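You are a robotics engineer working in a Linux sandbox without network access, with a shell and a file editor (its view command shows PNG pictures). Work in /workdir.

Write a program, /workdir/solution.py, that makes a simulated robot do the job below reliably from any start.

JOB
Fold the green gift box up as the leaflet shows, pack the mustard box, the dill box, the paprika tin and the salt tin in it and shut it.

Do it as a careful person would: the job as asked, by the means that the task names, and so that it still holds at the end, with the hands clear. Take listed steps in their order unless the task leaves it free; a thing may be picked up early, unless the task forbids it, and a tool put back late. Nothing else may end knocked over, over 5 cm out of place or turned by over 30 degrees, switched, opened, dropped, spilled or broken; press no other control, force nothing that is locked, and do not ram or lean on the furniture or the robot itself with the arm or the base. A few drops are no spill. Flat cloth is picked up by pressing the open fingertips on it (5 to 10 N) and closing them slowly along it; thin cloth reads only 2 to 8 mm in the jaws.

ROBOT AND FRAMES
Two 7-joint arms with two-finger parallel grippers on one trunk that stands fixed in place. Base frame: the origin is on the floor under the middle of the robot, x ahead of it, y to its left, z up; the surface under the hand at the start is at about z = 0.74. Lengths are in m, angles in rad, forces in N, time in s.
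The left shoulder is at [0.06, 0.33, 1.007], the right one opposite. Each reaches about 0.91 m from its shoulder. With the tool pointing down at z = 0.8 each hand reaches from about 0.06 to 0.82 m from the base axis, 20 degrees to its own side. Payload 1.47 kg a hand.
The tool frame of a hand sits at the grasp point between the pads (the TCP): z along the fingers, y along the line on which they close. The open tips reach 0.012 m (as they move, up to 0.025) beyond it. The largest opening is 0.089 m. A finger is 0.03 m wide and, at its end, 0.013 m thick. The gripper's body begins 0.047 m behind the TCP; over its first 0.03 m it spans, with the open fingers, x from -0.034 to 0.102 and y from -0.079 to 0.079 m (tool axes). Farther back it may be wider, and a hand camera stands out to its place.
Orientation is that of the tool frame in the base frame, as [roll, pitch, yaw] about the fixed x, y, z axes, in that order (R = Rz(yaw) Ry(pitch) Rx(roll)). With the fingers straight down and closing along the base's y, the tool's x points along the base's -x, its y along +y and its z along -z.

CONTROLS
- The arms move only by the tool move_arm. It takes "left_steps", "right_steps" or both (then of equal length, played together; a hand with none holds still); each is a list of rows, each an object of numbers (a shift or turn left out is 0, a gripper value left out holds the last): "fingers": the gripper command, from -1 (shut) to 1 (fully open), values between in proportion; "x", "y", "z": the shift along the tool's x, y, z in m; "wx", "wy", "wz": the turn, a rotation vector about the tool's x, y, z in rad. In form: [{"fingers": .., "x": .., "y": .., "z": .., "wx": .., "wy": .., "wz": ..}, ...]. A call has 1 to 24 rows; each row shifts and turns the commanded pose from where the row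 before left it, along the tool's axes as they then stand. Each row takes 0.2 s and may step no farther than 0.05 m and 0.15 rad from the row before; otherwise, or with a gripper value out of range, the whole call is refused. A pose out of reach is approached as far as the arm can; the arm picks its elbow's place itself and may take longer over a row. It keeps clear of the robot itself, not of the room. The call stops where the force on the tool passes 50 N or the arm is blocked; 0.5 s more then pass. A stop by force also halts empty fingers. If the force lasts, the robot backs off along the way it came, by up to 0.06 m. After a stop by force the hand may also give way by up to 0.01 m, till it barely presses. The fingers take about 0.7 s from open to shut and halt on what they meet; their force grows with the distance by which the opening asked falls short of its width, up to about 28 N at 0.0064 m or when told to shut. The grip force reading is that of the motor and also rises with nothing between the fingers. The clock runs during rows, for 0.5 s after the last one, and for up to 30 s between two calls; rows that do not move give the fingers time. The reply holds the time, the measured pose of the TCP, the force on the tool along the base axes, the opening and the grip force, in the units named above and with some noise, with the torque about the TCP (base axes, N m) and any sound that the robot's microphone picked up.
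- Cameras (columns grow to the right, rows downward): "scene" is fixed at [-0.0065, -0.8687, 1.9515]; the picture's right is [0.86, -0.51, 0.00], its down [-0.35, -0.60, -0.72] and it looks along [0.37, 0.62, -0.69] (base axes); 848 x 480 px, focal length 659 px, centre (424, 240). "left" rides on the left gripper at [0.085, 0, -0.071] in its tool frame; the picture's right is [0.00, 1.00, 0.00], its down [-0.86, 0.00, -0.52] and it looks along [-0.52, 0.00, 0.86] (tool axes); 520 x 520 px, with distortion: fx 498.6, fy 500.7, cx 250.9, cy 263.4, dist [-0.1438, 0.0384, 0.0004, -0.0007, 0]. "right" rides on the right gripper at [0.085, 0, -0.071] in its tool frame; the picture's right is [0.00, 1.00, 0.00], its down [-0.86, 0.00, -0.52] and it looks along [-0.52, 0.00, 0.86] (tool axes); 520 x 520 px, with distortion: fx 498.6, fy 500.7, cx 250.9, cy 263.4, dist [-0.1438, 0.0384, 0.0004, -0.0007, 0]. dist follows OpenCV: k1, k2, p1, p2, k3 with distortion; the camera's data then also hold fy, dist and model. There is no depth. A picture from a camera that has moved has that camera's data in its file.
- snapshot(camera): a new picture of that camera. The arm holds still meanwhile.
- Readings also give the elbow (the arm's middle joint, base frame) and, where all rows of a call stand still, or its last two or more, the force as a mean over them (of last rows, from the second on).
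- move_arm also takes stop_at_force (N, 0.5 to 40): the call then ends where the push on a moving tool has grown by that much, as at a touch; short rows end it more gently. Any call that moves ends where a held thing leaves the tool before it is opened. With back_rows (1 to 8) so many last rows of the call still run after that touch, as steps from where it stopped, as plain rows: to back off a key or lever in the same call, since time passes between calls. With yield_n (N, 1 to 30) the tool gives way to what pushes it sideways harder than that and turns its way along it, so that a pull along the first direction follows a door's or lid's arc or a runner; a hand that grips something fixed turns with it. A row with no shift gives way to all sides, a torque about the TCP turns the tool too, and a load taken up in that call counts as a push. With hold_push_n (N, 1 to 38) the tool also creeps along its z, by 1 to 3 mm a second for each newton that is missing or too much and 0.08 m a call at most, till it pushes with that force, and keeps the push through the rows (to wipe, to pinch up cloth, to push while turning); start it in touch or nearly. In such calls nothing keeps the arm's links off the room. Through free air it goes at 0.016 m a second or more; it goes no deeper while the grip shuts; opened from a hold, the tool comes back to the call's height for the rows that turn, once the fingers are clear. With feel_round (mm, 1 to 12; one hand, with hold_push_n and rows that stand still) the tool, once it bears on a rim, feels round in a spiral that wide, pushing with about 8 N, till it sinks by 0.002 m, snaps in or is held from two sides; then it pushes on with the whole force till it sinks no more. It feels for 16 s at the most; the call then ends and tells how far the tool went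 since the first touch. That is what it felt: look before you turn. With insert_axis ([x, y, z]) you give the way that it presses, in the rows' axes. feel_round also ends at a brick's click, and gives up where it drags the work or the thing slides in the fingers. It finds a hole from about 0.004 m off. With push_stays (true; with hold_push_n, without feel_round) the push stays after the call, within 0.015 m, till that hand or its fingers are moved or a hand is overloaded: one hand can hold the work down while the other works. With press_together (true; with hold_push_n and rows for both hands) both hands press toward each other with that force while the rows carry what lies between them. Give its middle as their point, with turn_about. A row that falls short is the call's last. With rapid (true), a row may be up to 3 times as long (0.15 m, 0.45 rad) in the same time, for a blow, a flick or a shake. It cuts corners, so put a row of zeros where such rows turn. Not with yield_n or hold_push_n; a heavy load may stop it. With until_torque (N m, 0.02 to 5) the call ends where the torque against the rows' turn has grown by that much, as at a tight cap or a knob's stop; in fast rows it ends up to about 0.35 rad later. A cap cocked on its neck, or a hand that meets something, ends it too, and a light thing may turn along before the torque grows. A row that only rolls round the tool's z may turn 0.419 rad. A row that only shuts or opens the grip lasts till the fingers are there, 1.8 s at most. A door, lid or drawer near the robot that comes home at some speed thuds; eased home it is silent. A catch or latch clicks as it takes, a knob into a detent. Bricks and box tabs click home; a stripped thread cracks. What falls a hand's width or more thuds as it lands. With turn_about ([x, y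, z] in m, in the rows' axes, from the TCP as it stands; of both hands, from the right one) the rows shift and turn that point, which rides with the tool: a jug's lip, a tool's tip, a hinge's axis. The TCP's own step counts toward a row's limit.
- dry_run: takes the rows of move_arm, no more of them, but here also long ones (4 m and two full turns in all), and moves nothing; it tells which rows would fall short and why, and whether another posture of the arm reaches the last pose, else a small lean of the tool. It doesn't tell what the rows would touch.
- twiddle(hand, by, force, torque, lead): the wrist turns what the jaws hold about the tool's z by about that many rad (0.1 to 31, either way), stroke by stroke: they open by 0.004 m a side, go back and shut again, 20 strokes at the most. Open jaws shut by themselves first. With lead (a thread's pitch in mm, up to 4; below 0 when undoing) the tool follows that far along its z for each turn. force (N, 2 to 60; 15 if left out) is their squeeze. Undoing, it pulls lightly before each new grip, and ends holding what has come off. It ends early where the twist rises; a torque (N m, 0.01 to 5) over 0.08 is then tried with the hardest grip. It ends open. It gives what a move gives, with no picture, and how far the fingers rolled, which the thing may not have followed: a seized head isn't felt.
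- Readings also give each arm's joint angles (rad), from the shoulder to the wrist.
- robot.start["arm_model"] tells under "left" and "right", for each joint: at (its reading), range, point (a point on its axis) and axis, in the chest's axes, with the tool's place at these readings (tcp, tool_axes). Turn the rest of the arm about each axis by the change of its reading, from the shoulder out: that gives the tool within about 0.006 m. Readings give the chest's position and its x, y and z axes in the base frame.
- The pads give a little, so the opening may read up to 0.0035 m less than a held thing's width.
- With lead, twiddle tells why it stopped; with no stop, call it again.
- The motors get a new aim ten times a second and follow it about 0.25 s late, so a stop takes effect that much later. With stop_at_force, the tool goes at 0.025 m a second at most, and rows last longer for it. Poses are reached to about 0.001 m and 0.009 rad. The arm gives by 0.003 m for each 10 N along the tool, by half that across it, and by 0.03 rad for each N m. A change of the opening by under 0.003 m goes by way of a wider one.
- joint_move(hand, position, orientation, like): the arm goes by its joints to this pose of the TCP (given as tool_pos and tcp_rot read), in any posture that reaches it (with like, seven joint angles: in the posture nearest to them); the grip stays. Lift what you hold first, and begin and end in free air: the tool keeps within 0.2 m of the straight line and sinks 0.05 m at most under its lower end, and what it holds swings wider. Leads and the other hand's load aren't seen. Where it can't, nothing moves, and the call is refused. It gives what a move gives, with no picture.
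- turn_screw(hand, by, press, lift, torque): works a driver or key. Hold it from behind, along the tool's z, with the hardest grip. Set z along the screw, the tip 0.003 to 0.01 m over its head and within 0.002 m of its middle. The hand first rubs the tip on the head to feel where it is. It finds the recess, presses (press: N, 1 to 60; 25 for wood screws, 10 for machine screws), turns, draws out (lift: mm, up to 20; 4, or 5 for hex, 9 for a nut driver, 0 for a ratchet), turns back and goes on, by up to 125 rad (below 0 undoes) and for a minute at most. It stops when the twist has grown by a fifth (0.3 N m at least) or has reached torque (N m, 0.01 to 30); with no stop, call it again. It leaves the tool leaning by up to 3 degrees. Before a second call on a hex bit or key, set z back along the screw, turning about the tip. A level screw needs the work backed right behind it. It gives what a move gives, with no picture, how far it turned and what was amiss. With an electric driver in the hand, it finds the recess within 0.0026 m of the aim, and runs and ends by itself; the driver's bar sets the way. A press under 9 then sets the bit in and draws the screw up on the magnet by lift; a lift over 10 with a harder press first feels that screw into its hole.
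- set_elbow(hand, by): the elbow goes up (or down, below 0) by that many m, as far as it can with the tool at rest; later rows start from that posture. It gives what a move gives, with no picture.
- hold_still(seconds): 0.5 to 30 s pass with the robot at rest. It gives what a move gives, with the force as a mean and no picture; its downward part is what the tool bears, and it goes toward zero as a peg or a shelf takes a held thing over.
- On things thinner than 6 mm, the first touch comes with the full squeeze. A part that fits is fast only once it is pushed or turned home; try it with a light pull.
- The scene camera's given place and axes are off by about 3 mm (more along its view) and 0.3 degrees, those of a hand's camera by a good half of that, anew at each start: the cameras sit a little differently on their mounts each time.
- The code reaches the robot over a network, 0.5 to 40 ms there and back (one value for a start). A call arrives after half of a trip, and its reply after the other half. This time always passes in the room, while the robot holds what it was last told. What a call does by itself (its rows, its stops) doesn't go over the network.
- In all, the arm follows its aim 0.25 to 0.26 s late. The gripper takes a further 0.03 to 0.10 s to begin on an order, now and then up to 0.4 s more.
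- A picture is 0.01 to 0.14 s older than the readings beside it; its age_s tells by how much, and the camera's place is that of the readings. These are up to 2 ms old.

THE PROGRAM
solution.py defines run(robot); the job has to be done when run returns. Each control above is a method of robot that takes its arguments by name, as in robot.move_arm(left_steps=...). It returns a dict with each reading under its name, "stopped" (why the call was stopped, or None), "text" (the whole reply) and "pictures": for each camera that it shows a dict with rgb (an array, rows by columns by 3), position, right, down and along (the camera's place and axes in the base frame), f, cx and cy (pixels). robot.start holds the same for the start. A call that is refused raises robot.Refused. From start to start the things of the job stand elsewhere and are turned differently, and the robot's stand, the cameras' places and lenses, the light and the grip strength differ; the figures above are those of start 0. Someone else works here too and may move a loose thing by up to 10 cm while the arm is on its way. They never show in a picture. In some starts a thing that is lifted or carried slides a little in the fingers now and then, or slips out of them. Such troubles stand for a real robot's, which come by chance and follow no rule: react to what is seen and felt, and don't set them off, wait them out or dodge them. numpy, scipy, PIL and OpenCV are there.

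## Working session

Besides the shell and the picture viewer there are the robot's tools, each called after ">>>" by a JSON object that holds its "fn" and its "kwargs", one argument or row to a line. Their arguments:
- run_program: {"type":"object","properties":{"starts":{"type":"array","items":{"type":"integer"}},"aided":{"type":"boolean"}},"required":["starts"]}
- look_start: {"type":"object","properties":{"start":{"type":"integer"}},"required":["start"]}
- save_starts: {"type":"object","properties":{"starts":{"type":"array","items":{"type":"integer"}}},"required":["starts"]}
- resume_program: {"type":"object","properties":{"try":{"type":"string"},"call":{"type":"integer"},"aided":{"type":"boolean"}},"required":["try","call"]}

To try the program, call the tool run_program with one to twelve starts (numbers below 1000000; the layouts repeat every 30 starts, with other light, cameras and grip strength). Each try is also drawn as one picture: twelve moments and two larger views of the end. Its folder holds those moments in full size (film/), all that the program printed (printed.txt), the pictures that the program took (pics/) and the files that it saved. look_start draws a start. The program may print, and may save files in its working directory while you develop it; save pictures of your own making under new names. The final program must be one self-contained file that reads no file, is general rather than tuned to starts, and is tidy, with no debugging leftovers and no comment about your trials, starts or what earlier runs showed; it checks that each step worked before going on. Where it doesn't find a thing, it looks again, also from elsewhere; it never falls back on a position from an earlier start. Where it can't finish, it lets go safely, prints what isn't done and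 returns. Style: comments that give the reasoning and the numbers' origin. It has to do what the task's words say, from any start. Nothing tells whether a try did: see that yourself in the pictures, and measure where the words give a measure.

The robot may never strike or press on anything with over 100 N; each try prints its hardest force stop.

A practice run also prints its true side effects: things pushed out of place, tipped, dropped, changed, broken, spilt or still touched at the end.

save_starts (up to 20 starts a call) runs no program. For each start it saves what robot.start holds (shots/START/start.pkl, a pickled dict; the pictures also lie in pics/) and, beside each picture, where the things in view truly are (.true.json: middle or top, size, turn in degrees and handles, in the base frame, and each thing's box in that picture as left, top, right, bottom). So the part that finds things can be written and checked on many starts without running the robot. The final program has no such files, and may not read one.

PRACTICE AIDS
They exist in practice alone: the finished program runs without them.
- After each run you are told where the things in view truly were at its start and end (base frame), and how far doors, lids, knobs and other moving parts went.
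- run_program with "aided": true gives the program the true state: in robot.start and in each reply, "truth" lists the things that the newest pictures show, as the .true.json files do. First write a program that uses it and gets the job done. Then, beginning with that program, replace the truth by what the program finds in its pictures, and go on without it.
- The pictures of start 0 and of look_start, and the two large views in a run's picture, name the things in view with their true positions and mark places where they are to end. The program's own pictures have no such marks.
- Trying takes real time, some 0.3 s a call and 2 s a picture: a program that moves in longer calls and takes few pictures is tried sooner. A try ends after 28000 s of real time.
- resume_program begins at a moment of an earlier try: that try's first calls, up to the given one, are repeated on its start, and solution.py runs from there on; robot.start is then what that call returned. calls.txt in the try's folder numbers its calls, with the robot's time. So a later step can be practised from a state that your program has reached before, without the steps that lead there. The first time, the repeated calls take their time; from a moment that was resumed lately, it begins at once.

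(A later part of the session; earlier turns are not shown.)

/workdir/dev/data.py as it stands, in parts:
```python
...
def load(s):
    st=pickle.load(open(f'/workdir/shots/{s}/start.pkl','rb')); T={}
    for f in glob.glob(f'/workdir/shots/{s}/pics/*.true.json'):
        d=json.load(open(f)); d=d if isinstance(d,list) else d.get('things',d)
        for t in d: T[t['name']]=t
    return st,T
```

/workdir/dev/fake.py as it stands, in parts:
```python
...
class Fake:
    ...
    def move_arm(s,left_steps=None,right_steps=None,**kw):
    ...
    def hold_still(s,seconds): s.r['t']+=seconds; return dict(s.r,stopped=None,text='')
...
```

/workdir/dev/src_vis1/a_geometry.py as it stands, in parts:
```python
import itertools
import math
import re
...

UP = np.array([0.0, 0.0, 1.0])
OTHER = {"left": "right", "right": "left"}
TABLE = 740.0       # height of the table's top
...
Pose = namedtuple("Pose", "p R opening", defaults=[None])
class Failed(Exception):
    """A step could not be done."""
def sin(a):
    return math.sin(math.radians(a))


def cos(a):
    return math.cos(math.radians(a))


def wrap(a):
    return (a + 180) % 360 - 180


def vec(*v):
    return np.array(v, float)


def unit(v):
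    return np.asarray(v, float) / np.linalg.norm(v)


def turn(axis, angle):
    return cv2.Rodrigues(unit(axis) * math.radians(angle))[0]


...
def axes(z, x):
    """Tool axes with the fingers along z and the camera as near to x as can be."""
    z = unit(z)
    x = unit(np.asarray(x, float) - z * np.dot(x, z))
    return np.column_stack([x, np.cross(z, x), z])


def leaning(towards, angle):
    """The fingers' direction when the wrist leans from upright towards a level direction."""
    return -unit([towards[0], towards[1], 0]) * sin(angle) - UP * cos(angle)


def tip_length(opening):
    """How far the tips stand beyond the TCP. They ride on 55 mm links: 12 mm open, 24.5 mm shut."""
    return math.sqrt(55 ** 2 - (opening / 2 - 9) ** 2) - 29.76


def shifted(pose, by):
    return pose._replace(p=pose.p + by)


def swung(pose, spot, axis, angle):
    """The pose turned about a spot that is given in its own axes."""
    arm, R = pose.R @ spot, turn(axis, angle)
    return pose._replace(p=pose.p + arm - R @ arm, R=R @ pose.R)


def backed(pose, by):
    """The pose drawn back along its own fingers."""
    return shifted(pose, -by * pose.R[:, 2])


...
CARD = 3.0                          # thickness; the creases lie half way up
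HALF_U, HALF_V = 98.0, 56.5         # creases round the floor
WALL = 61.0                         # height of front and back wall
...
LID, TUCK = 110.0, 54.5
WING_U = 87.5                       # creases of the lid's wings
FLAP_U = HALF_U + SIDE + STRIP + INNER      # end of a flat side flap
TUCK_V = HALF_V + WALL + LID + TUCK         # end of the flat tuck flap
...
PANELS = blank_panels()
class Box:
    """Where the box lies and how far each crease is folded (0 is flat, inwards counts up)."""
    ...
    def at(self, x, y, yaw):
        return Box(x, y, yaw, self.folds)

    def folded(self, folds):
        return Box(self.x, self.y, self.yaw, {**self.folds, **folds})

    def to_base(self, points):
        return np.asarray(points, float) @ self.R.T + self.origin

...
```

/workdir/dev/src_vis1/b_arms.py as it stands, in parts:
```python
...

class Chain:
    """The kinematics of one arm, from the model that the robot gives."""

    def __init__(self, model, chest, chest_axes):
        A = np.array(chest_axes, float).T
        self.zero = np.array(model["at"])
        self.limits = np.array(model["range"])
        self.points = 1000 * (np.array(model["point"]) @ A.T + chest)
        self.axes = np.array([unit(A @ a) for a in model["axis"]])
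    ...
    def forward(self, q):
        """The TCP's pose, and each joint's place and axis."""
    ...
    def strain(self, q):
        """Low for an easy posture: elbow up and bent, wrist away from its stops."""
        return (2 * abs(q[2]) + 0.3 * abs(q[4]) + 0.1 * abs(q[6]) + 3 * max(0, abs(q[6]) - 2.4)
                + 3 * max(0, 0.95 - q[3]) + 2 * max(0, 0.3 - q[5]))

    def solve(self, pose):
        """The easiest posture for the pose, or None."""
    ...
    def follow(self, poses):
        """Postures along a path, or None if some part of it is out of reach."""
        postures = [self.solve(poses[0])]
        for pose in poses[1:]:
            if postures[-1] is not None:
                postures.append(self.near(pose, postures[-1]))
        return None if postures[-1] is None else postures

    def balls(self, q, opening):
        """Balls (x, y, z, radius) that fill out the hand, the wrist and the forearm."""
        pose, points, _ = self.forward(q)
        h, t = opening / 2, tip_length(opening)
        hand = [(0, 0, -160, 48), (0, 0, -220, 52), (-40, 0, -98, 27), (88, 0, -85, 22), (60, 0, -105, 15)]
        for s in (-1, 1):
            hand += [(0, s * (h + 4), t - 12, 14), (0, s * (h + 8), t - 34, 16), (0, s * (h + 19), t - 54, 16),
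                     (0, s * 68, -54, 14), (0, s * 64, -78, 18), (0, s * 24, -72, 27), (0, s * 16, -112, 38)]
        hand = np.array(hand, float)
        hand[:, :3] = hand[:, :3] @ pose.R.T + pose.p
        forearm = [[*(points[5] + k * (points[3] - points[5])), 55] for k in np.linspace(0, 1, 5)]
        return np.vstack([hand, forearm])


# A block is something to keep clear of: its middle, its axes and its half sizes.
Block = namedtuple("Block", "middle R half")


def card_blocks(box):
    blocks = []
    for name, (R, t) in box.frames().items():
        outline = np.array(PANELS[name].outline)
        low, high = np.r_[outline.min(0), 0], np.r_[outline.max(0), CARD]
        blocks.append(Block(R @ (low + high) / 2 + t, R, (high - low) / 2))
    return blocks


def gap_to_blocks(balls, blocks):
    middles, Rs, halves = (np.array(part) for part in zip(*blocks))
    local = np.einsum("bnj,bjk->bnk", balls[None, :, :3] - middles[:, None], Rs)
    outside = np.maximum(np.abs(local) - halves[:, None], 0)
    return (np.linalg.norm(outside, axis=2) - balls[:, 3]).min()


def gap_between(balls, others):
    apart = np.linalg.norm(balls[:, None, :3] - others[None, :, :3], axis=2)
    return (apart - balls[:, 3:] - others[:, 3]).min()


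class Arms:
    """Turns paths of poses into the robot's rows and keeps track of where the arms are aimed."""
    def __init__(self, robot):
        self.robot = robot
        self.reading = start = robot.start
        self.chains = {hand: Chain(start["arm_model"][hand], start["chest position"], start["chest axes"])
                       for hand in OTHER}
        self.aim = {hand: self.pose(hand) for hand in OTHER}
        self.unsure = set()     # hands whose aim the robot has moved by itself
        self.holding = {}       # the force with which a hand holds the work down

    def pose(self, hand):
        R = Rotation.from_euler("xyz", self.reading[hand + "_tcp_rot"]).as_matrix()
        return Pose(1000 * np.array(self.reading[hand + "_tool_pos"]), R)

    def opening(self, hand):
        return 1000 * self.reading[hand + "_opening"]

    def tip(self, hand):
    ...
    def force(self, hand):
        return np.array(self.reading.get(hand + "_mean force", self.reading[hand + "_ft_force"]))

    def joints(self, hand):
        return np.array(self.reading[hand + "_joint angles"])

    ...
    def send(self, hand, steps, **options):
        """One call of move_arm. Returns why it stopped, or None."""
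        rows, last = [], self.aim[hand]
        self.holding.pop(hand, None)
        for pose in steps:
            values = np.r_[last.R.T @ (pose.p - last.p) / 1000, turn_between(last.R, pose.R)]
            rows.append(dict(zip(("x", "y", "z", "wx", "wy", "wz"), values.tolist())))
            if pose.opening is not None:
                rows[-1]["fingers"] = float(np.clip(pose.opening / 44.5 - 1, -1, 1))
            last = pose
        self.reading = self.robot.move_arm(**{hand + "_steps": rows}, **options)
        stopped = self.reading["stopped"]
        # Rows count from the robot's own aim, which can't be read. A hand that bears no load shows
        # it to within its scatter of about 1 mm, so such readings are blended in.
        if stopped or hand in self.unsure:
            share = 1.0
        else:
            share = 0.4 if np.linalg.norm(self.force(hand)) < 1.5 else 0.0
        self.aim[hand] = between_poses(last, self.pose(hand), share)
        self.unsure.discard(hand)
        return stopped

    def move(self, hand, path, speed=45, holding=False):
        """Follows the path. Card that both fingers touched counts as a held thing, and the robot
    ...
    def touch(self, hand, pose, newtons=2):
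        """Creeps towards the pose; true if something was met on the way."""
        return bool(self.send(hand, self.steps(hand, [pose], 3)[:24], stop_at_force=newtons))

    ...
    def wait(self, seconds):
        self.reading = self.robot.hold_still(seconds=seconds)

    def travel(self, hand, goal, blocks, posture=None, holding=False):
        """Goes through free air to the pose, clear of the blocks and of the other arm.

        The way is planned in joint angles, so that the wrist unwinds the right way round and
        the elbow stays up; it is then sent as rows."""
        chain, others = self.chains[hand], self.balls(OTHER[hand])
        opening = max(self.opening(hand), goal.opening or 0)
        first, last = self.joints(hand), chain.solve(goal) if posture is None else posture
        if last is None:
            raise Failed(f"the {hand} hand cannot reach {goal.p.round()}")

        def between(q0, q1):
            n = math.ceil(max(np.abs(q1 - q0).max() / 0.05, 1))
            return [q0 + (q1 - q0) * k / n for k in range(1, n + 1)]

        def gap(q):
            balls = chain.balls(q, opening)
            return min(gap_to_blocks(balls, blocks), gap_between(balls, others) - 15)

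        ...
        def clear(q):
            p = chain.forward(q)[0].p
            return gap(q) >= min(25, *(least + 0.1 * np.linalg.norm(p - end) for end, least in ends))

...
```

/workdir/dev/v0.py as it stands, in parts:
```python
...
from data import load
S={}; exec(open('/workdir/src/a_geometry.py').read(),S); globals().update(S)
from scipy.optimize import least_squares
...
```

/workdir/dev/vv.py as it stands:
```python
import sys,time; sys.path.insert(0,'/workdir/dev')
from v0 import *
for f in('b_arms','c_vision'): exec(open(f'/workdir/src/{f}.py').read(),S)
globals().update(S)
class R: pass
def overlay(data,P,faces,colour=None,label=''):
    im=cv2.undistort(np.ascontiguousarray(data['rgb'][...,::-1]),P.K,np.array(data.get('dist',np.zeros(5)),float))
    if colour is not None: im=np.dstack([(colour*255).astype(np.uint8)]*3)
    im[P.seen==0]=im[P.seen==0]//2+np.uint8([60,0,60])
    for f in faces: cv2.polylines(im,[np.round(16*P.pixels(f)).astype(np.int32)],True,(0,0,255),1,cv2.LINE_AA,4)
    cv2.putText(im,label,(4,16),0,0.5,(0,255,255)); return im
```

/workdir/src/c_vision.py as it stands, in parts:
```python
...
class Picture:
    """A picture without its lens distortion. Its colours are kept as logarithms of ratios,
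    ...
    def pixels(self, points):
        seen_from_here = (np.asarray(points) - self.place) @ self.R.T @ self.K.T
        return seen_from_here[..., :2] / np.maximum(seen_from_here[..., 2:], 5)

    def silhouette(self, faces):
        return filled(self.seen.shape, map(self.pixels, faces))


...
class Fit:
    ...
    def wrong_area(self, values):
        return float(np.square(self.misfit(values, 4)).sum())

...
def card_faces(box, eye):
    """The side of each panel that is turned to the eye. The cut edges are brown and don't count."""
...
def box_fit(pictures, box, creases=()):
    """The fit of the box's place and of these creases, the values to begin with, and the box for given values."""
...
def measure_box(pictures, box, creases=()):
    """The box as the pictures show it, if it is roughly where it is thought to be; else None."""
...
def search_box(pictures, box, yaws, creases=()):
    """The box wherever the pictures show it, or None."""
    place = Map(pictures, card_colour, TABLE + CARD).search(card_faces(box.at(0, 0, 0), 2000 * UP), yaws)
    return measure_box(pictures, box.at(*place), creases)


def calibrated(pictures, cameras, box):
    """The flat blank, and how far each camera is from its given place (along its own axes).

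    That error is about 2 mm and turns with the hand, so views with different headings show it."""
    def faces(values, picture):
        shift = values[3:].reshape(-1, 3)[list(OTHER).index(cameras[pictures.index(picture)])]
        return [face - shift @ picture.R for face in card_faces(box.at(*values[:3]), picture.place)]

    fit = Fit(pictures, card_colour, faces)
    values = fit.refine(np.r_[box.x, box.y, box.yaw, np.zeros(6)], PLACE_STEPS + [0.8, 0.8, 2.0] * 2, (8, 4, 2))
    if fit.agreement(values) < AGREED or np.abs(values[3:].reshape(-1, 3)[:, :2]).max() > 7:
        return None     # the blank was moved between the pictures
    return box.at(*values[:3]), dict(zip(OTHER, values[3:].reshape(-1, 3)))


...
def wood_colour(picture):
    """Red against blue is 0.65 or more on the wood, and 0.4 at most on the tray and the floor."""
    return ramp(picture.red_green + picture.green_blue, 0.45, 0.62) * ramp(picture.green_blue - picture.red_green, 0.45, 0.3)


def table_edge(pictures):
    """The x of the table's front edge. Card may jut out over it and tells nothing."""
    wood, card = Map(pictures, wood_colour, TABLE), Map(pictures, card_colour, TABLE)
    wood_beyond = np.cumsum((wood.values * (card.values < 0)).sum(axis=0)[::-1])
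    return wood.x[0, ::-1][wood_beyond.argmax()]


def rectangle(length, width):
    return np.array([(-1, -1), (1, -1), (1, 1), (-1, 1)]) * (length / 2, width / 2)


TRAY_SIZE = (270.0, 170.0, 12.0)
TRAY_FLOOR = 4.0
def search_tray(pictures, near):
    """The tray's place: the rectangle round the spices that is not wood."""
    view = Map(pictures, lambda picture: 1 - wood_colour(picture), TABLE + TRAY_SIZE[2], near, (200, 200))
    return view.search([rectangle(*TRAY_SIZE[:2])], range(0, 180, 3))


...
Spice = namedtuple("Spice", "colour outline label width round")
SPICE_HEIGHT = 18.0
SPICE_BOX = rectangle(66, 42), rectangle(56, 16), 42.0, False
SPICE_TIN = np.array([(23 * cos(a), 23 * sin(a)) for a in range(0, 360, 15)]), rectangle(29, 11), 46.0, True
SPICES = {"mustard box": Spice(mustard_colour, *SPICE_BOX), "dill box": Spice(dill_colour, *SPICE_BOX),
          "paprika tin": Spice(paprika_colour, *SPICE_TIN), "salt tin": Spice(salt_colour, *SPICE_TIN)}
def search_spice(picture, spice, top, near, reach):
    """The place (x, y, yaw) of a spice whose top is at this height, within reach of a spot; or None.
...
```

View /workdir/dev/m.png

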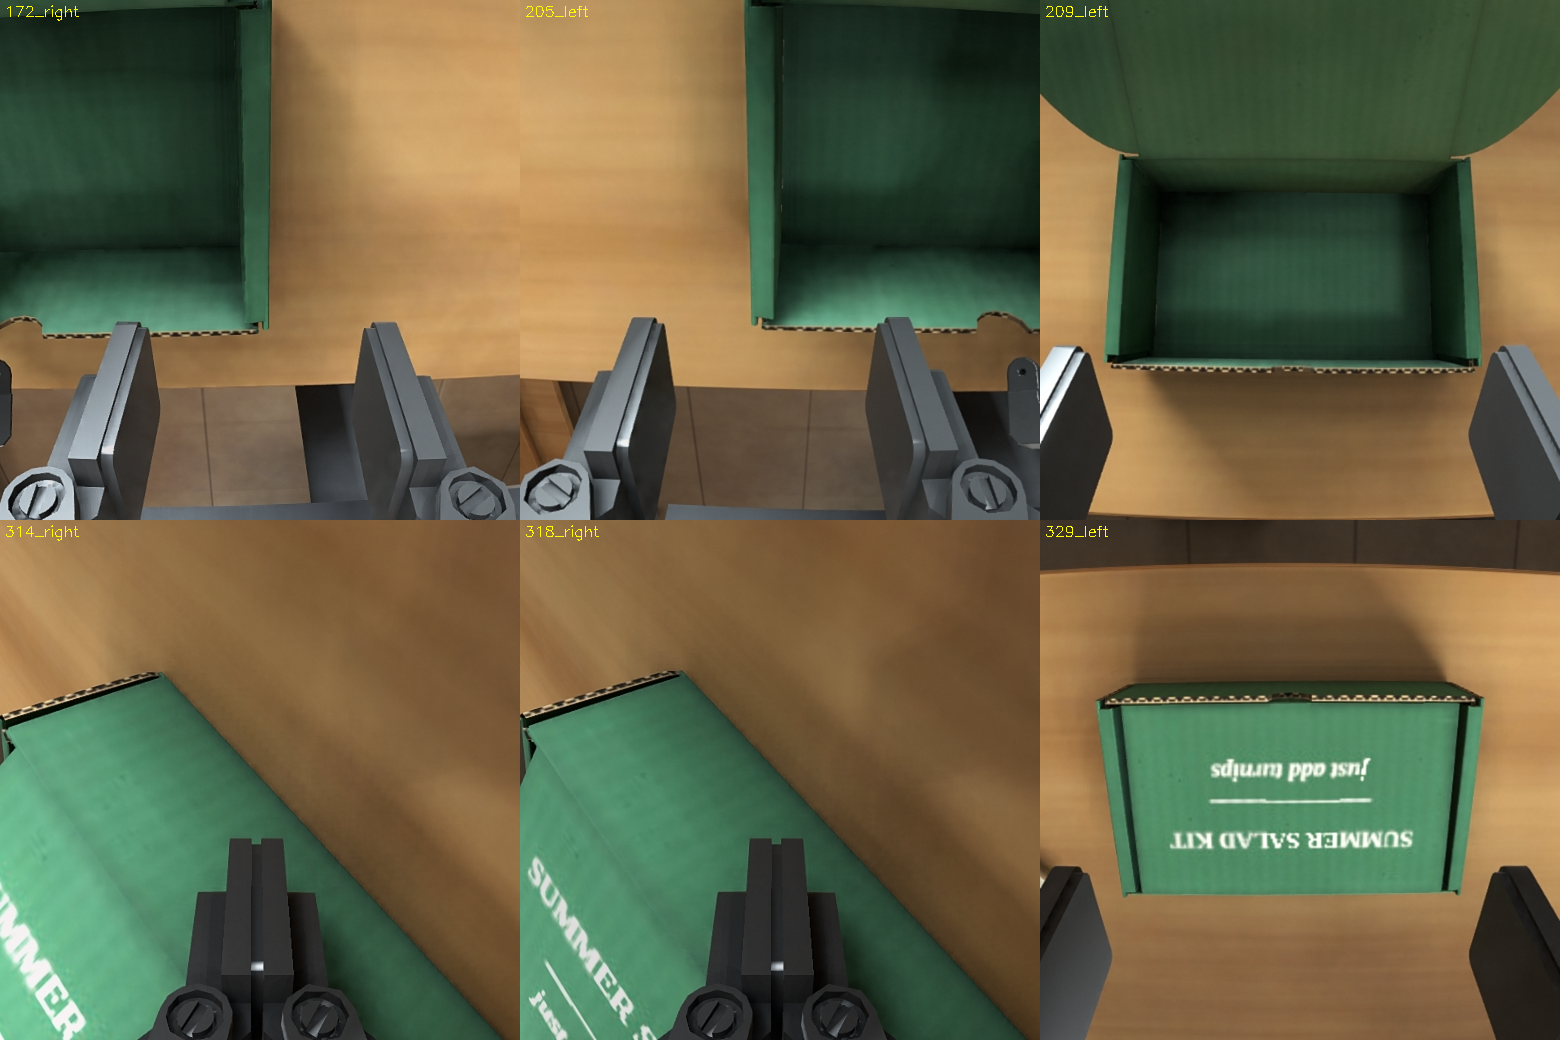

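```bash
cd /workdir && grep -rhoi ".\{0,120\}reach.\{0,200\}" runs/*/log.txt runs/*/printed.txt runs/*/calls.txt 2>/dev/null | sed 's/[0-9.]\+/N/g' | sort | uniq -c | sort -rn | head -8; grep -rh "TEXT" runs/*/log.txt | sed 's/[0-9.]\+/N/g' | cut -c1-220 | sort | uniq -c | sort -rn | head -20; tail -5 runs/026_start16/calls.txt | cut -c1-200; cat runs/026_start16/printed.txt | head -30
```

```text
      1 FAILED the left hand cannot reach [N N N]
      1    TEXT left hand out of reach, approached as far as the arm can: row N (row N: the arm would meet the robot's body; short by N m and N rad) 
     11    TEXT taken 
     11    TEXT right joints allow a turn about the tool's z of: [N, -N] 
     11    TEXT left joints allow a turn about the tool's z of: [N, -N] 
      2    TEXT stopped in row N (right hand): the force on the tool changed by as much as was asked; the commanded pose now lies on the row's line, as far along as the tool got 
      2    TEXT stopped in row N (left hand): the held thing left the tool; the commanded pose is now the measured one 
      2    TEXT heard: click, click ['stopped', 'text', 't', "left joints allow a turn about the tool's z of", 'heard', 'truth', 'pictures']
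      1    TEXT stopped in row N (right hand): the held thing left the tool; the commanded pose is now the measured one 
      1    TEXT stopped in row N (left hand): the force on the tool changed by as much as was asked; the commanded pose now lies on the row's line, as far along as the tool got 
      1    TEXT right_still pressing with: N 
      1    TEXT left_still pressing with: N 
      1    TEXT left hand out of reach, approached as far as the arm can: row N (row N: the arm would meet the robot's body; short by N m and N rad) 
      1    TEXT heard: thud 
      1    TEXT heard: click, click ['stopped', 'text', 't', "right joints allow a turn about the tool's z of", 'heard', 'truth', 'pictures']
275 632.6 s hold_still
276 638.4 s move_arm
277 639.7 s move_arm
278 639.7 s snapshot
279 639.8 s snapshot
```

```bash
cd /workdir && cat > dev/edges.py <<'E'
# rough table edge and y range of every layout from the scene picture (for offline tests only)
import sys; sys.path.insert(0,'/workdir/dev')
from vv import *
tiles=[]
for s in range(30):
    st,T=load(s); d=st['pictures']['scene']; P=Picture(d,[],np.zeros(3))
    x,y=np.meshgrid(np.arange(1150,250,-5.),np.arange(900,-800,-5.),indexing='ij')
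    w=np.float32(P.pixels(np.dstack([x,y,np.full(x.shape,740.)])))
    im=cv2.remap(np.ascontiguousarray(d['rgb'][...,::-1]),w,None,cv2.INTER_LINEAR)
    for xx in(400,500): cv2.line(im,(0,(1150-xx)//5),(12,(1150-xx)//5),(0,255,255))
    for yy in(600,400,0,-400): cv2.line(im,((900-yy)//5,170),((900-yy)//5,180),(0,255,255))
    cv2.putText(im,str(s),(4,16),0,0.5,(0,255,255)); tiles.append(im)
cv2.imwrite('dev/m.png',np.vstack([np.hstack(tiles[i:i+5]) for i in range(0,30,5)]))
E
python dev/edges.py
```

```text
(no output)
```

View /workdir/dev/m.png

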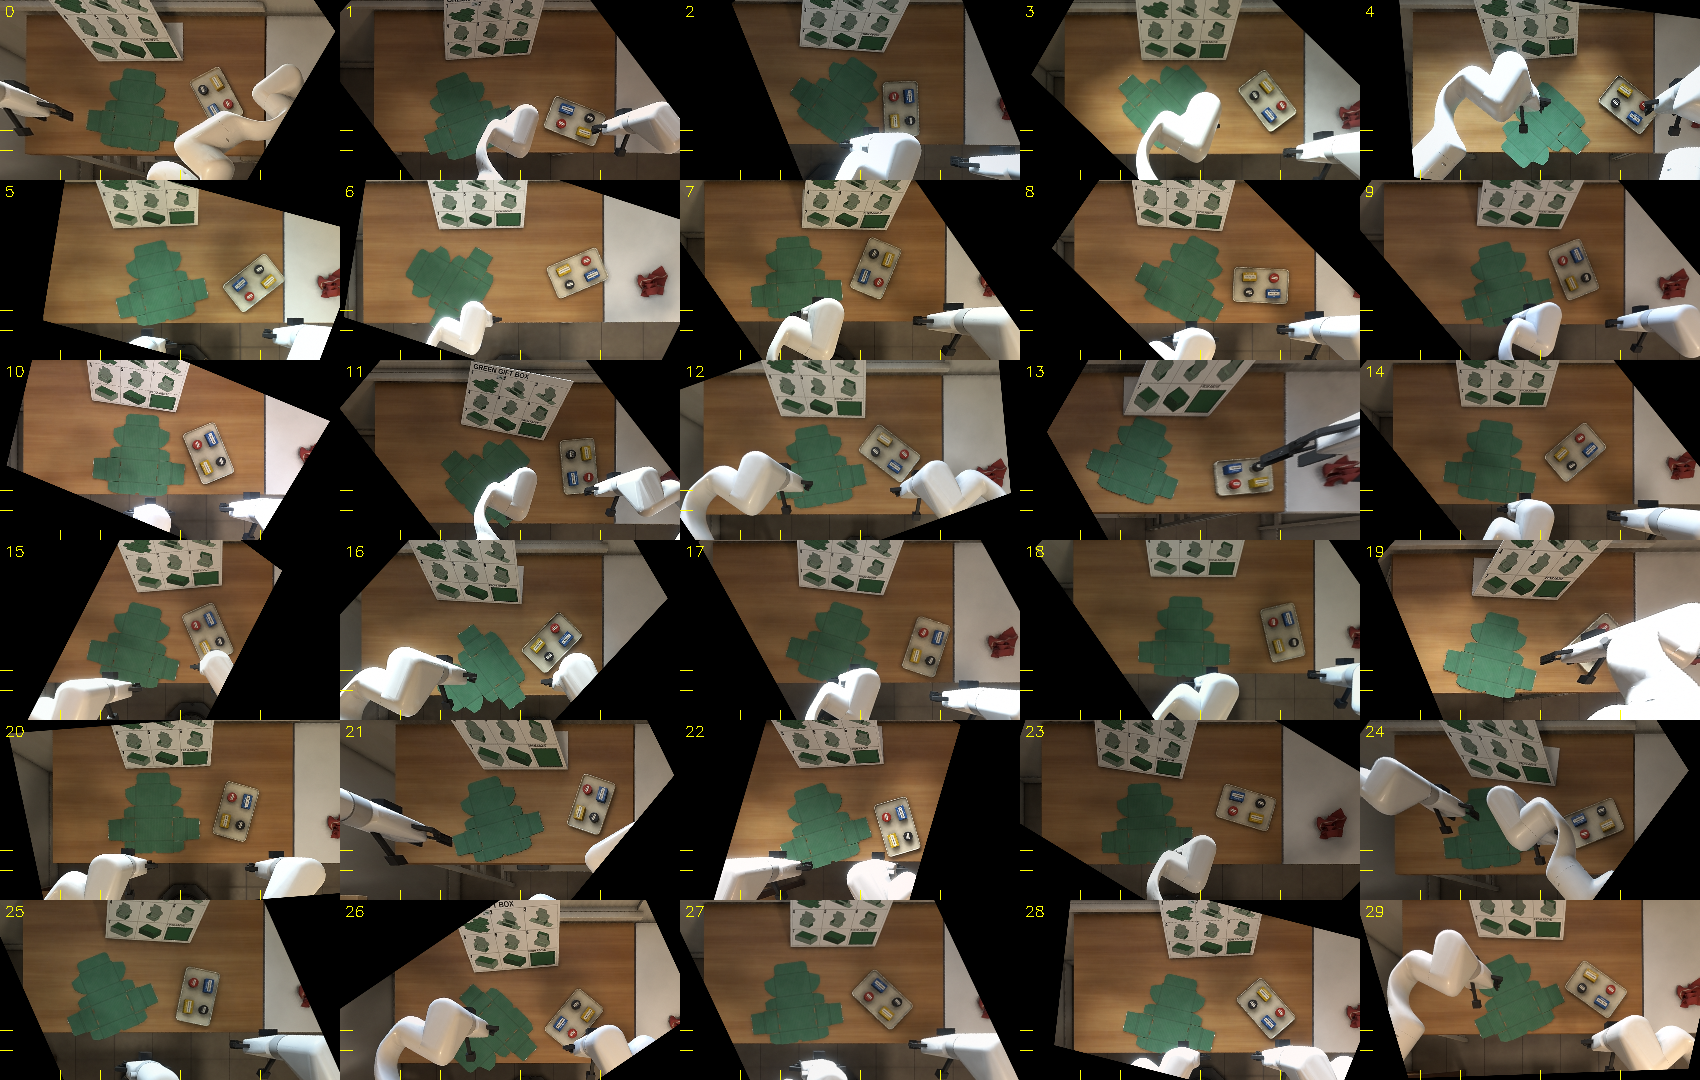

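```bash
cd /workdir && cat > dev/edges.py <<'E'
# rough table edge of every layout from the scene picture (for offline tests only)
import sys,json; sys.path.insert(0,'/workdir/dev')
from vv import *
out={}
for s in range(30):
    st,T=load(s); d=st['pictures']['scene']; P=Picture(d,[],np.zeros(3))
    xs=np.arange(330,540,2.)
    x,y=np.meshgrid(xs,np.arange(600,-380,-5.),indexing='ij')
    w=np.float32(P.pixels(np.dstack([x,y,np.full(x.shape,740.)])))
    im=cv2.remap(wood_colour(P),w,None,cv2.INTER_LINEAR)
    g=(im[4:]-im[:-4]).clip(0).sum(1)
    out[s]=float(xs[g.argmax()+2])
print(out); json.dump(out,open('dev/edges.json','w'))
E
python dev/edges.py; ls runs/027_start37; cat runs/027_start37/log.txt | head -20
```

```text
{0: 372.0, 1: 386.0, 2: 432.0, 3: 380.0, 4: 386.0, 5: 434.0, 6: 440.0, 7: 442.0, 8: 434.0, 9: 430.0, 10: 480.0, 11: 334.0, 12: 378.0, 13: 384.0, 14: 428.0, 15: 436.0, 16: 374.0, 17: 438.0, 18: 484.0, 19: 384.0, 20: 434.0, 21: 428.0, 22: 446.0, 23: 430.0, 24: 376.0, 25: 488.0, 26: 334.0, 27: 434.0, 28: 386.0, 29: 478.0}
calls.txt
film
film.png
kept.pkl
log.txt
pics
printed.txt
solution.py
   TEXT right joints allow a turn about the tool's z of: [4.189, -4.363] 
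   TEXT left joints allow a turn about the tool's z of: [0.873, -5.236] 
look left 0 -110 [-0.3  0.7  0.   0.9  0.5  1.9 -2.1] 10.8
   TEXT taken 
look left 0 0 [ 0.  -0.2 -0.   2.2 -0.   0.6  0. ] 15.3
look right 10 0 [ 0.9  0.6  0.   1.3 -0.   0.5  0. ] 23.5
look right 0 0 [0.4 0.  0.  2.  0.  0.6 0. ] 27.9
mustard box 340.0 15 [ 0.4  0.7 -0.   1.4 -0.2  0.8  0.9]
dill box 340.0 0 [ 0.5  0.9  0.   1.1 -0.   1.1  0.9]
paprika tin 30 0 [ 0.4  0.6 -0.   1.5  0.   1.  -0.1]
salt tin 30 15 [ 0.4  0.9  0.   1.2  0.   0.8 -0.2]
```

```bash
cd /workdir && cp -r src dev/src_pre_scene && python - <<'E'
import re
p='src/b_arms.py'; s=open(p).read()
old=s[s.index('    def balls(self, q, opening):\n        """Balls (x'):s.index('# A block is something')]
new='''    def balls(self, q, opening):
        """Balls that fill out the hand and the forearm."""
        pose, points, _ = self.forward(q)
        forearm = [[*(points[5] + k * (points[3] - points[5])), 55] for k in np.linspace(0, 1, 5)]
        return np.vstack([hand_balls(pose._replace(opening=opening)), forearm])


def hand_balls(pose):
    """Balls (x, y, z, radius) that fill out the wrist, the camera and the fingers; sized from pictures."""
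    h, t = pose.opening / 2, tip_length(pose.opening)
    balls = [(0, 0, -160, 48), (0, 0, -220, 52), (-40, 0, -98, 27), (88, 0, -85, 22), (60, 0, -105, 15)]
    for s in (-1, 1):
        balls += [(0, s * (h + 4), t - 12, 14), (0, s * (h + 8), t - 34, 16), (0, s * (h + 19), t - 54, 16),
                  (0, s * 68, -54, 14), (0, s * 64, -78, 18), (0, s * 24, -72, 27), (0, s * 16, -112, 38)]
    balls = np.array(balls, float)
    balls[:, :3] = balls[:, :3] @ pose.R.T + pose.p
    return balls


'''
s=s.replace(old,new)
s=s.replace('''def card_blocks(box):
    blocks = []
    for name, (R, t) in box.frames().items():
        outline = np.array(PANELS[name].outline)
        low, high = np.r_[outline.min(0), 0], np.r_[outline.max(0), CARD]
        blocks.append(Block(R @ (low + high) / 2 + t, R, (high - low) / 2))
    return blocks
''','''def card_blocks(box, names=PANELS):
    blocks, frames = [], box.frames()
    for name in names:
        (R, t), outline = frames[name], np.array(PANELS[name].outline)
        low, high = np.r_[outline.min(0), 0], np.r_[outline.max(0), CARD]
        blocks.append(Block(R @ (low + high) / 2 + t, R, (high - low) / 2))
    return blocks
''')
s=s.replace('''        self.holding = {}       # the force with which a hand holds the work down

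''','''        self.holding = {}       # the force with which a hand holds the work down
        self.clicks = 0         # how many have been heard

    def call(self, control, **arguments):
        reply = getattr(self.robot, control)(**arguments)
        self.clicks += str(reply.get("heard")).count("click")
        return reply

''')
s=s.replace('''        self.reading = self.robot.move_arm(**{hand + "_steps": rows}, **options)
        stopped = self.reading["stopped"]
''','''        self.reading = self.call("move_arm", **{hand + "_steps": rows}, **options)
        stopped, fell_short = self.reading["stopped"], "out of reach" in self.reading["text"]
        if fell_short and not stopped and np.linalg.norm(self.pose(hand).p - last.p) > 10:
            stopped = "sent out of its reach"
''')
s=s.replace("        if stopped or hand in self.unsure:","        if stopped or fell_short or hand in self.unsure:")
s=s.replace("self.reading = self.robot.hold_still(seconds=seconds)",'self.reading = self.call("hold_still", seconds=seconds)')
s=s.replace("def travel(self, hand, goal, blocks, posture=None, holding=False):","def travel(self, hand, goal, blocks, holding=False):")
s=s.replace("first, last = self.joints(hand), chain.solve(goal) if posture is None else posture","first, last = self.joints(hand), chain.solve(goal)")
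s=s.replace('''        if last is None:
            raise Failed(f"the {hand} hand cannot reach {goal.p.round()}")
''','''        if last is None or gap_between(chain.balls(last, opening), others) < 0:
            raise Failed(f"the {hand} hand cannot get to {goal.p.round()}")
''')
open(p,'w').write(s)

p='src/c_vision.py'; s=open(p).read()
s=s.replace('''def calibrated(pictures''','''def box_moved(picture, box):
    """Whether a picture from close by fits a box that lies 2 to 10 cm off clearly better."""
    fit, values, _ = box_fit([picture], box)
    shifts = [r * vec(cos(a), sin(a), 0) for r in (20, 40, 70, 100) for a in range(0, 360, 30)]
    return min(fit.wrong_area(values + shift) for shift in shifts) < 0.5 * fit.wrong_area(values) - 2000


def calibrated(pictures''')
open(p,'w').write(s)
E
git mv 2>/dev/null; mv src/d_steps.py dev/d_steps_old.py
cat > src/d_scene.py <<'E'


# ---------------------------------------------------------------------------
# The scene: what is known of the things on the table, and the ways to look at
# them and to get to them.
# ---------------------------------------------------------------------------

SIDE_OF = {"left": 1, "right": -1}      # the sign of y on that hand's side


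def view_pose(target, heading, towards, tilt):
    """The camera 430 mm from the target, from where it takes in the whole blank. The fingers point
    towards the heading, 31 degrees off the line of sight."""
    along = leaning(towards, tilt)
    R = axes(along, heading) @ turn(V, 31.2)
    return Pose(target - 430 * along - R @ vec(85, 0, -71), R, 89)


class Scene:
    def __init__(self, robot):
        self.arms = Arms(robot)
        self.shifts = dict.fromkeys(("left", "right", "scene"), np.zeros(3))
        self.busy = set()       # hands that are at work on something
        self.box = None
        self.edge = None        # x of the table's front edge
        self.tray = None        # x, y, yaw
        self.spices = {}        # x, y, yaw of those that have been found and not yet taken

    # Keeping clear.

    def obstacles(self):
        """The tray with its spices, and the back of the table, where the leaflet leans."""
        blocks = []
        if self.edge is not None:
            R = turn(V, 20)
            blocks.append(Block(vec(self.edge + 410, 200, TABLE) + R @ (100, 0, 160), R, vec(100, 350, 160)))
        if self.tray is not None:
            half = vec(*TRAY_SIZE[:2], TRAY_FLOOR + SPICE_HEIGHT) / 2
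            blocks.append(Block(vec(*self.tray[:2], TABLE + half[2]), turn(UP, self.tray[2]), half))
        return blocks

    def blocks(self):
        table = Block(vec(0, 0, TABLE - 50), np.eye(3), vec(2000, 2000, 50))
        return [table] + self.obstacles() + (card_blocks(self.box) if self.box else [])

    def tray_gap(self, box):
        """How far the card is from the tray's rim."""
        corners = np.c_[rectangle(*TRAY_SIZE[:2]), np.zeros(4)] @ turn(UP, self.tray[2]).T + vec(*self.tray[:2], TABLE + 6)
        rim = np.vstack([np.linspace(corners[i - 1], corners[i], 20) for i in range(4)])
        return gap_to_blocks(np.c_[rim, np.zeros(len(rim))], card_blocks(box))

    def effort(self, hand, poses):
        """The arm's worst strain on its way through the poses; infinite if it can't get through."""
        chain = self.arms.chains[hand]
        if min(gap_to_blocks(hand_balls(pose), self.obstacles()) for pose in poses) < 8:
            return math.inf
        postures = chain.follow(poses)
        return max(map(chain.strain, postures)) if postures else math.inf

    # Getting about.

    def park(self, hand):
        pose = Pose(vec(380, 440 * SIDE_OF[hand], 1040), axes(-UP, U))
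        if np.linalg.norm(self.arms.aim[hand].p - pose.p) > 10:
            self.arms.travel(hand, pose, self.blocks())

    def go(self, hand, pose, holding=False):
        if OTHER[hand] not in self.busy:
            self.park(OTHER[hand])
        self.arms.travel(hand, pose, self.blocks(), holding)

    def reach(self, hand, pose, back=50):
        """Goes behind a pose at the box, makes sure that the box is still there, and comes up along the fingers."""
        self.go(hand, backed(pose, back))
        if box_moved(self.picture(hand), self.box):
            raise Failed("the box is no longer where it was")
        self.busy.add(hand)
        self.arms.move(hand, [pose], 25)

    def withdraw(self, hand, by=70):
        self.arms.move(hand, [backed(self.arms.aim[hand], by)])
        self.busy.discard(hand)

    def let_go(self):
        """Takes both hands off whatever they are doing; the one that holds the work down goes last."""
        for hand in sorted(self.busy, key=lambda hand: hand in self.arms.holding):
            if self.arms.opening(hand) > 1.5:
                self.arms.grip(hand, min(self.arms.opening(hand) + 25, 89))
            self.withdraw(hand, 100)

    # Looking.

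    def picture(self, camera):
        data = self.arms.call("snapshot", camera=camera)["pictures"][camera]
        return Picture(data, np.vstack([self.arms.balls(hand) for hand in OTHER]), self.shifts[camera])

    def look_at(self, hand, target, towards=None, least_tilt=0, turns=(0, 40, -40)):
        """A picture from as nearly above the target as the arm can manage, or None. The camera stands
        off towards the shoulder unless told otherwise."""
        chain, other = self.arms.chains[hand], OTHER[hand]
        away = unit((target - chain.shoulder) * [1, 1, 0])
        for tilt, angle in itertools.product(range(least_tilt, 46, 10), turns):
            pose = view_pose(target, turn(UP, angle) @ away, -away if towards is None else towards, tilt)
            q = chain.solve(pose)
            if q is None or chain.strain(q) > DOABLE:
                continue
            if other not in self.busy or gap_between(chain.balls(q, 89), self.arms.balls(other)) > 30:
                self.go(hand, pose)
                return self.picture(hand)
        return None

    def sweep(self, first=()):
        """Pictures of these spots, and then of the whole table, part by part."""
        for x, y in [*first, *((620, y) for y in (-200, -450, 50, 300))]:
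            picture = self.look_at("left" if y > 150 else "right", vec(x, y, TABLE))
            if picture:
                yield picture

    def find_blank(self):
        """Finds the flat blank, and with its help the cameras' errors and the table's edge."""
        def views():
            yield [self.picture(camera) for camera in self.shifts]
            for picture in self.sweep():
                yield [picture, self.picture("scene")]

        for pictures in views():
            self.box = search_box(pictures, Box(0, 0, 0), range(-180, 180, 6))
            if self.box:
                middle = self.box.to_base((0, 40, 0))
                pictures = [self.look_at("left", middle, turns=(110, -110)), self.look_at("left", middle), self.look_at("right", middle)]
                result = all(pictures) and calibrated(pictures, ("left", "left", "right"), self.box)
                if result:
                    self.box, shifts = result
                    self.shifts.update(shifts)
                    self.edge = table_edge(pictures)
                    return
        raise Failed("the flat box is not to be seen")

    def find_spices(self, names, near):
        """Looks near a spot, then wherever one of them has turned up, then all over the table."""
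        missing = list(names)
        for picture in self.sweep([near]):
            middle = picture.middle(SPICE_TOP)
            found = {name: search_spice(picture, SPICES[name], SPICE_TOP, middle, 230) for name in missing}
            self.spices.update({name: place for name, place in found.items() if place is not None})
            missing = [name for name in missing if found[name] is None]
            if not missing:
                return
        raise Failed(f"the {missing[0]} is not to be seen")

    def find_tray(self):
        """Finds the spices, which are first sought beside the blank, and the tray round them."""
        self.find_spices(SPICES, (self.edge + 230, self.box.y - 400))
        middle = np.mean([place[:2] for place in self.spices.values()], axis=0)
        self.tray = search_tray([next(self.sweep([middle]))], middle)

    def survey(self, hand, creases=(), least_tilt=0):
        """Measures anew where the box is and how far these creases are folded. Returns the picture."""
        for viewer, tilt in ((hand, least_tilt), (OTHER[hand], least_tilt), (hand, 30), (OTHER[hand], 30)):
            corners = np.vstack(card_faces(self.box, UP))
            middle = (corners.min(0) + corners.max(0)) / 2
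            picture = self.look_at(viewer, middle, vec(-0.5, SIDE_OF[viewer], 0), tilt) or self.look_at(viewer, middle)
            box = picture and (measure_box([picture], self.box, creases)
                               or search_box([picture], self.box, self.box.yaw + np.arange(-45, 46, 5), creases))
            if box:
                self.box = box
                return picture
            self.let_go()
        raise Failed("the box is not to be seen, or not in the shape that it should have")
E
cat > src/e_steps.py <<'E'


# ---------------------------------------------------------------------------
# The steps of the job.
#
# A crease springs back by 20 degrees at least, and keeps about 0.59 of the
# angle at which it has been held for a few seconds. Whatever is to stay upright
# by itself is therefore bent to 150 degrees or more.
# ---------------------------------------------------------------------------

PAD = 7.5           # thickness of a fingertip
FACE = 15.0         # half the width of a finger


def on_arc(radius, angle, outside=0.0):
    """(away from the box, up) from a crease, for a point of its flap, `outside` mm off the middle layer."""
    return radius * cos(angle) + outside * sin(angle), CARD / 2 + radius * sin(angle) - outside * cos(angle)


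def holder_pose(box, u, v, towards, lean, camera=1):
    """Shut fingers standing on the floor with their lowest edge at (u, v), the wrist leaning away."""
    towards = unit([*towards, 0])
    return box.pose((u, v, CARD), leaning(towards, lean), camera * towards, 0, (camera * FACE, 0))


class Flap:
    """Poses of fingers that work on a flap of the floor from outside, with their flat side."""

    def __init__(self, box, outwards, length, opening=0, along=0.0, camera=1):
        self.box, self.outwards, self.length, self.opening, self.camera = box, outwards, length, opening, camera
        self.crease = outwards * [HALF_U, HALF_V, 0] + along * np.cross(UP, outwards)
        self.inwards = box.R @ -outwards

    def finger(self, out, w, lean=0):
        """The fingers' leading edge `out` mm from the crease and w mm above the table."""
        return self.box.pose(self.crease + out * self.outwards + w * UP, leaning(self.outwards, lean),
                             -self.camera * self.outwards, self.opening, (self.camera * FACE, 0))

    def beside(self, w):
        return self.finger(self.length + 8, w)

    def on(self, radius, angle, lean=0):
        return self.finger(*on_arc(radius, angle, CARD / 2), lean)


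class Step:
    """A step of the job, done chiefly by the hand on one side of the box (1: right, -1: left)."""

    yaws = (-90, -105, -75, -120, -60)      # headings of the box to choose from; at -90 its front faces the robot
    margin = 15                             # mm between card and tray
    least = {}                              # the angles that these creases have at least once the step is done
    disturbed = ()                          # other creases that it may change
    tilt = 0                                # how far from the side they are looked at

    def __init__(self, scene, side):
        self.scene, self.arms, self.side = scene, scene.arms, side
        self.hand = "right" if side > 0 else "left"

    @property
    def box(self):
        return self.scene.box

    def paths(self, box):
        """(hand, poses): the farthest poses of each stretch of the work, by which a place for it is chosen."""
        raise NotImplementedError

    def act(self):
        raise NotImplementedError

    def done(self):
        self.scene.survey(self.hand, [*self.least, *self.disturbed], self.tilt)
        return all(self.box.folds[crease] >= angle for crease, angle in self.least.items())

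    def suits(self, box, strain, spare):
        """Whether the step can be done with the box there, with that many mm to spare."""
        return (box.x - self.scene.edge >= 60 + spare and self.scene.tray_gap(box) >= self.margin + spare
                and all(self.scene.effort(hand, poses) <= strain for hand, poses in self.paths(box)))

    def expect(self, folds):
        self.scene.box = self.box.folded(folds)

    def pinch(self, hand):
        """Shuts the fingers on a single layer of card, which reads 3 mm."""
        if not 1.5 < self.arms.grip(hand, 0) < 8:
            raise Failed(f"the {hand} hand has missed the card")

    def floor_holder(self, box):
        """The other hand, standing on the half of the floor that is farther from this side."""
        return holder_pose(box, -50 * self.side, -12, (-self.side, -1), 20, -1)

    def hold_down(self, pose, newtons):
        hand = OTHER[self.hand]
        if hand not in self.arms.holding:
            self.scene.let_go()
            self.scene.reach(hand, shifted(pose, 2 * UP))
            self.arms.hold_down(hand, newtons)

    def press_down_to(self, goal, newtons):
        """The arm gives by up to 1 mm a newton: aims lower till the hand is at the goal's height."""
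        arms, hand = self.arms, self.hand
        for _ in range(12):
            short = arms.pose(hand).p[2] - goal.p[2]
            if short < 2:
                break
            spare = newtons - arms.force(hand)[2]
            arms.move(hand, [shifted(arms.aim[hand], -UP * np.clip(0.5 * spare, 0, min(short, 4)))] * 3)
        arms.wait(6)

    def find_edge(self, flap, newtons, twist=0):
        """Sets the fingertips on the table beside the flap's 3 mm edge and pushes on that edge."""
        arms, hand = self.arms, self.hand
        above, below = (swung(flap.beside(w), np.zeros(3), UP, twist) for w in (5, -6))
        arms.move(hand, [above], 15)
        if not arms.touch(hand, below):     # the flap juts out over the table's edge
            arms.move(hand, [shifted(arms.aim[hand], UP * (TABLE + 0.5 - arms.tip(hand)[2]))])
        arms.push(hand, [arms.aim[hand]] * 7, flap.inwards, newtons)

    def get_under(self, flap, newtons):
        """Gets the open fingers under a flap that lies flat on the table.

        Friction lifts its edge, but a fingertip never gets lower on that edge than where it began.
        So one finger lifts the edge while the other stays low and then takes it over."""
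        arms, hand, twist = self.arms, self.hand, 5
        self.find_edge(flap, newtons, twist)
        corner, tip = flap.opening / 2 + PAD, tip_length(flap.opening)
        first, second = vec(FACE, corner, tip), vec(FACE, -corner, tip - 13)
        tilt = math.degrees(math.asin(13 / (2 * corner)))

        def push(path):
            arms.push(hand, path, flap.inwards, newtons)

        push([shifted(swung(arms.aim[hand], first, -flap.inwards, tilt * k / 4), 4 * k * UP) for k in range(1, 5)])
        level = swung(arms.aim[hand], first, UP, -twist)
        twisted = swung(level, second, UP, -twist)
        push([level, twisted, twisted] + [swung(twisted, second, flap.inwards, tilt * k / 3) for k in range(1, 4)])
        level = swung(arms.aim[hand], second, UP, twist)
        push([shifted(swung(level, second, np.cross(flap.inwards, UP), lean), lift * UP)
              for lift, lean in ((0, 0), (5, 8), (9, 16), (12, 24), (15, 32), (18, 40))])
        arms.move(hand, [flap.finger(flap.length - 18, 28, 48), flap.finger(flap.length - 30, 31, 55)], 6)


class RaiseFront(Step):
    """Done wherever the blank lies, for only a raised wall gives a hold to slide it by."""

    name = "raise the front wall"
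    least = {"front": 78}

    def suits(self, box, strain, spare):
        return True

    def plan(self):
        """The working hand, its flap, and the pose of the hand that holds the floor down behind the wall."""
        box, scene = self.box, self.scene
        swept = [block for angle in (90, 120, 150)
                 for block in card_blocks(box.folded({"front": angle}), ("front", ("front ear", -1), ("front ear", 1)))]

        def room_taken(hand, poses):
            chain = self.arms.chains[hand]
            if scene.effort(hand, poses) <= DOABLE:
                return np.vstack([chain.balls(q, 0) for q in chain.follow(poses)])
            return None

        @functools.cache
        def working(hand, along, camera):
            flap = Flap(box, -V, WALL, 0, along, camera)
            return flap, room_taken(hand, [flap.beside(0), flap.finger(0, 46), flap.finger(-62, 28), flap.finger(-62, 70)])

        @functools.cache
        def holding(hand, u, v, azimuth, lean, camera):
            pose = holder_pose(box, u, v, (cos(azimuth), sin(azimuth)), lean, camera)
            return pose, room_taken(hand, [pose]) if gap_to_blocks(hand_balls(pose), swept) > 3 else None

        # The blank turns least if the hands are in line, and its floor lifts least if held near the wall.
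        works = itertools.product(OTHER, (-40, -25, 25, 40), (-1, 1))
        stands = itertools.product(range(-60, 61, 20), (25, 35), range(0, 181, 30), (20, 30, 40, 50), (1, -1))
        for work, stand in sorted(itertools.product(works, stands),
                                  key=lambda pair: abs(pair[0][1] - pair[1][0]) + pair[1][1] + 2 * pair[1][3]):
            flap, worker = working(*work)
            if worker is not None:
                pose, holder = holding(OTHER[work[0]], *stand)
                if holder is not None and gap_between(worker, holder) > 12:
                    return work[0], flap, pose
        raise Failed("the hands cannot both get at the blank")

    def lift_edge(self, flap, angles, newtons):
        """Takes the edge along its arc by friction, pushing it towards the crease all the while."""
        arms, hand = self.arms, self.hand

        def spoke(a):
            return flap.length * (UP * sin(a) - flap.inwards * cos(a))

        for a0, a1 in zip(angles, angles[1:]):
            path = [shifted(arms.aim[hand], spoke(a) - spoke(a0)) for a in np.linspace(a0, a1, 5)[1:]]
            arms.push(hand, path, -unit(spoke((a0 + a1) / 2)), newtons)

    def act(self):
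        self.scene.let_go()
        self.hand, flap, holder = self.plan()
        arms, hand, angle = self.arms, self.hand, self.box.folds.get("front", 0)
        self.hold_down(holder, 30)
        self.scene.reach(hand, flap.beside(12))
        if angle < 8:
            # The first stroke leaves the edge 8 mm up, so that the second can begin from below it.
            self.find_edge(flap, 12)
            self.lift_edge(flap, (0, 12, 28), 12)
            arms.move(hand, [flap.finger(WALL + 3, 24)], 10)
        if angle < 30:
            arms.move(hand, [flap.finger(WALL + 4, 2)], 10)
            arms.push(hand, [arms.aim[hand]] * 5, flap.inwards, 8)
            self.lift_edge(flap, max(angle, 8) + vec(6, 22, 38), 8)
        arms.move(hand, [flap.finger(25, 36), flap.finger(0, 46)] + [flap.on(50, a) for a in (105, 120, 135)], 8)
        # Beyond 135 degrees the ears bear on the side flaps and have to bend: the tips press on the top edge.
        arms.move(hand, [flap.finger(-52, 38), flap.finger(-62, 28)], 6)
        self.press_down_to(flap.finger(-62, 33), 22)
        arms.move(hand, [flap.finger(-62, 50), flap.finger(-56, 70), flap.finger(-30, 110)], 12)
        self.expect({"front": 87, ("front ear", -1): -16, ("front ear", 1): -16})
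        self.scene.busy.discard(hand)
        self.scene.let_go()


class LiftBack(Step):
    """Back wall, lid and tuck flap come up in one piece, as their creases are still stiff."""

    name = "lift the back wall"
    yaws = (0, 15, -15, 30, -30)    # the hand leans far out over the tuck flap, which it can only do at its own side
    least = {"back": 25}

    def flap(self, box):
        return Flap(box, V, TUCK_V - HALF_V, 46)

    def holder(self, box):
        return holder_pose(box, 0, -5, (0, -1), 25)

    def paths(self, box):
        flap = self.flap(box)
        return [("right", [self.holder(box)]),
                ("left", [flap.beside(0), flap.on(195, 8, 55), flap.on(195, 95, 55), flap.on(260, 38, 55)])]

    def act(self):
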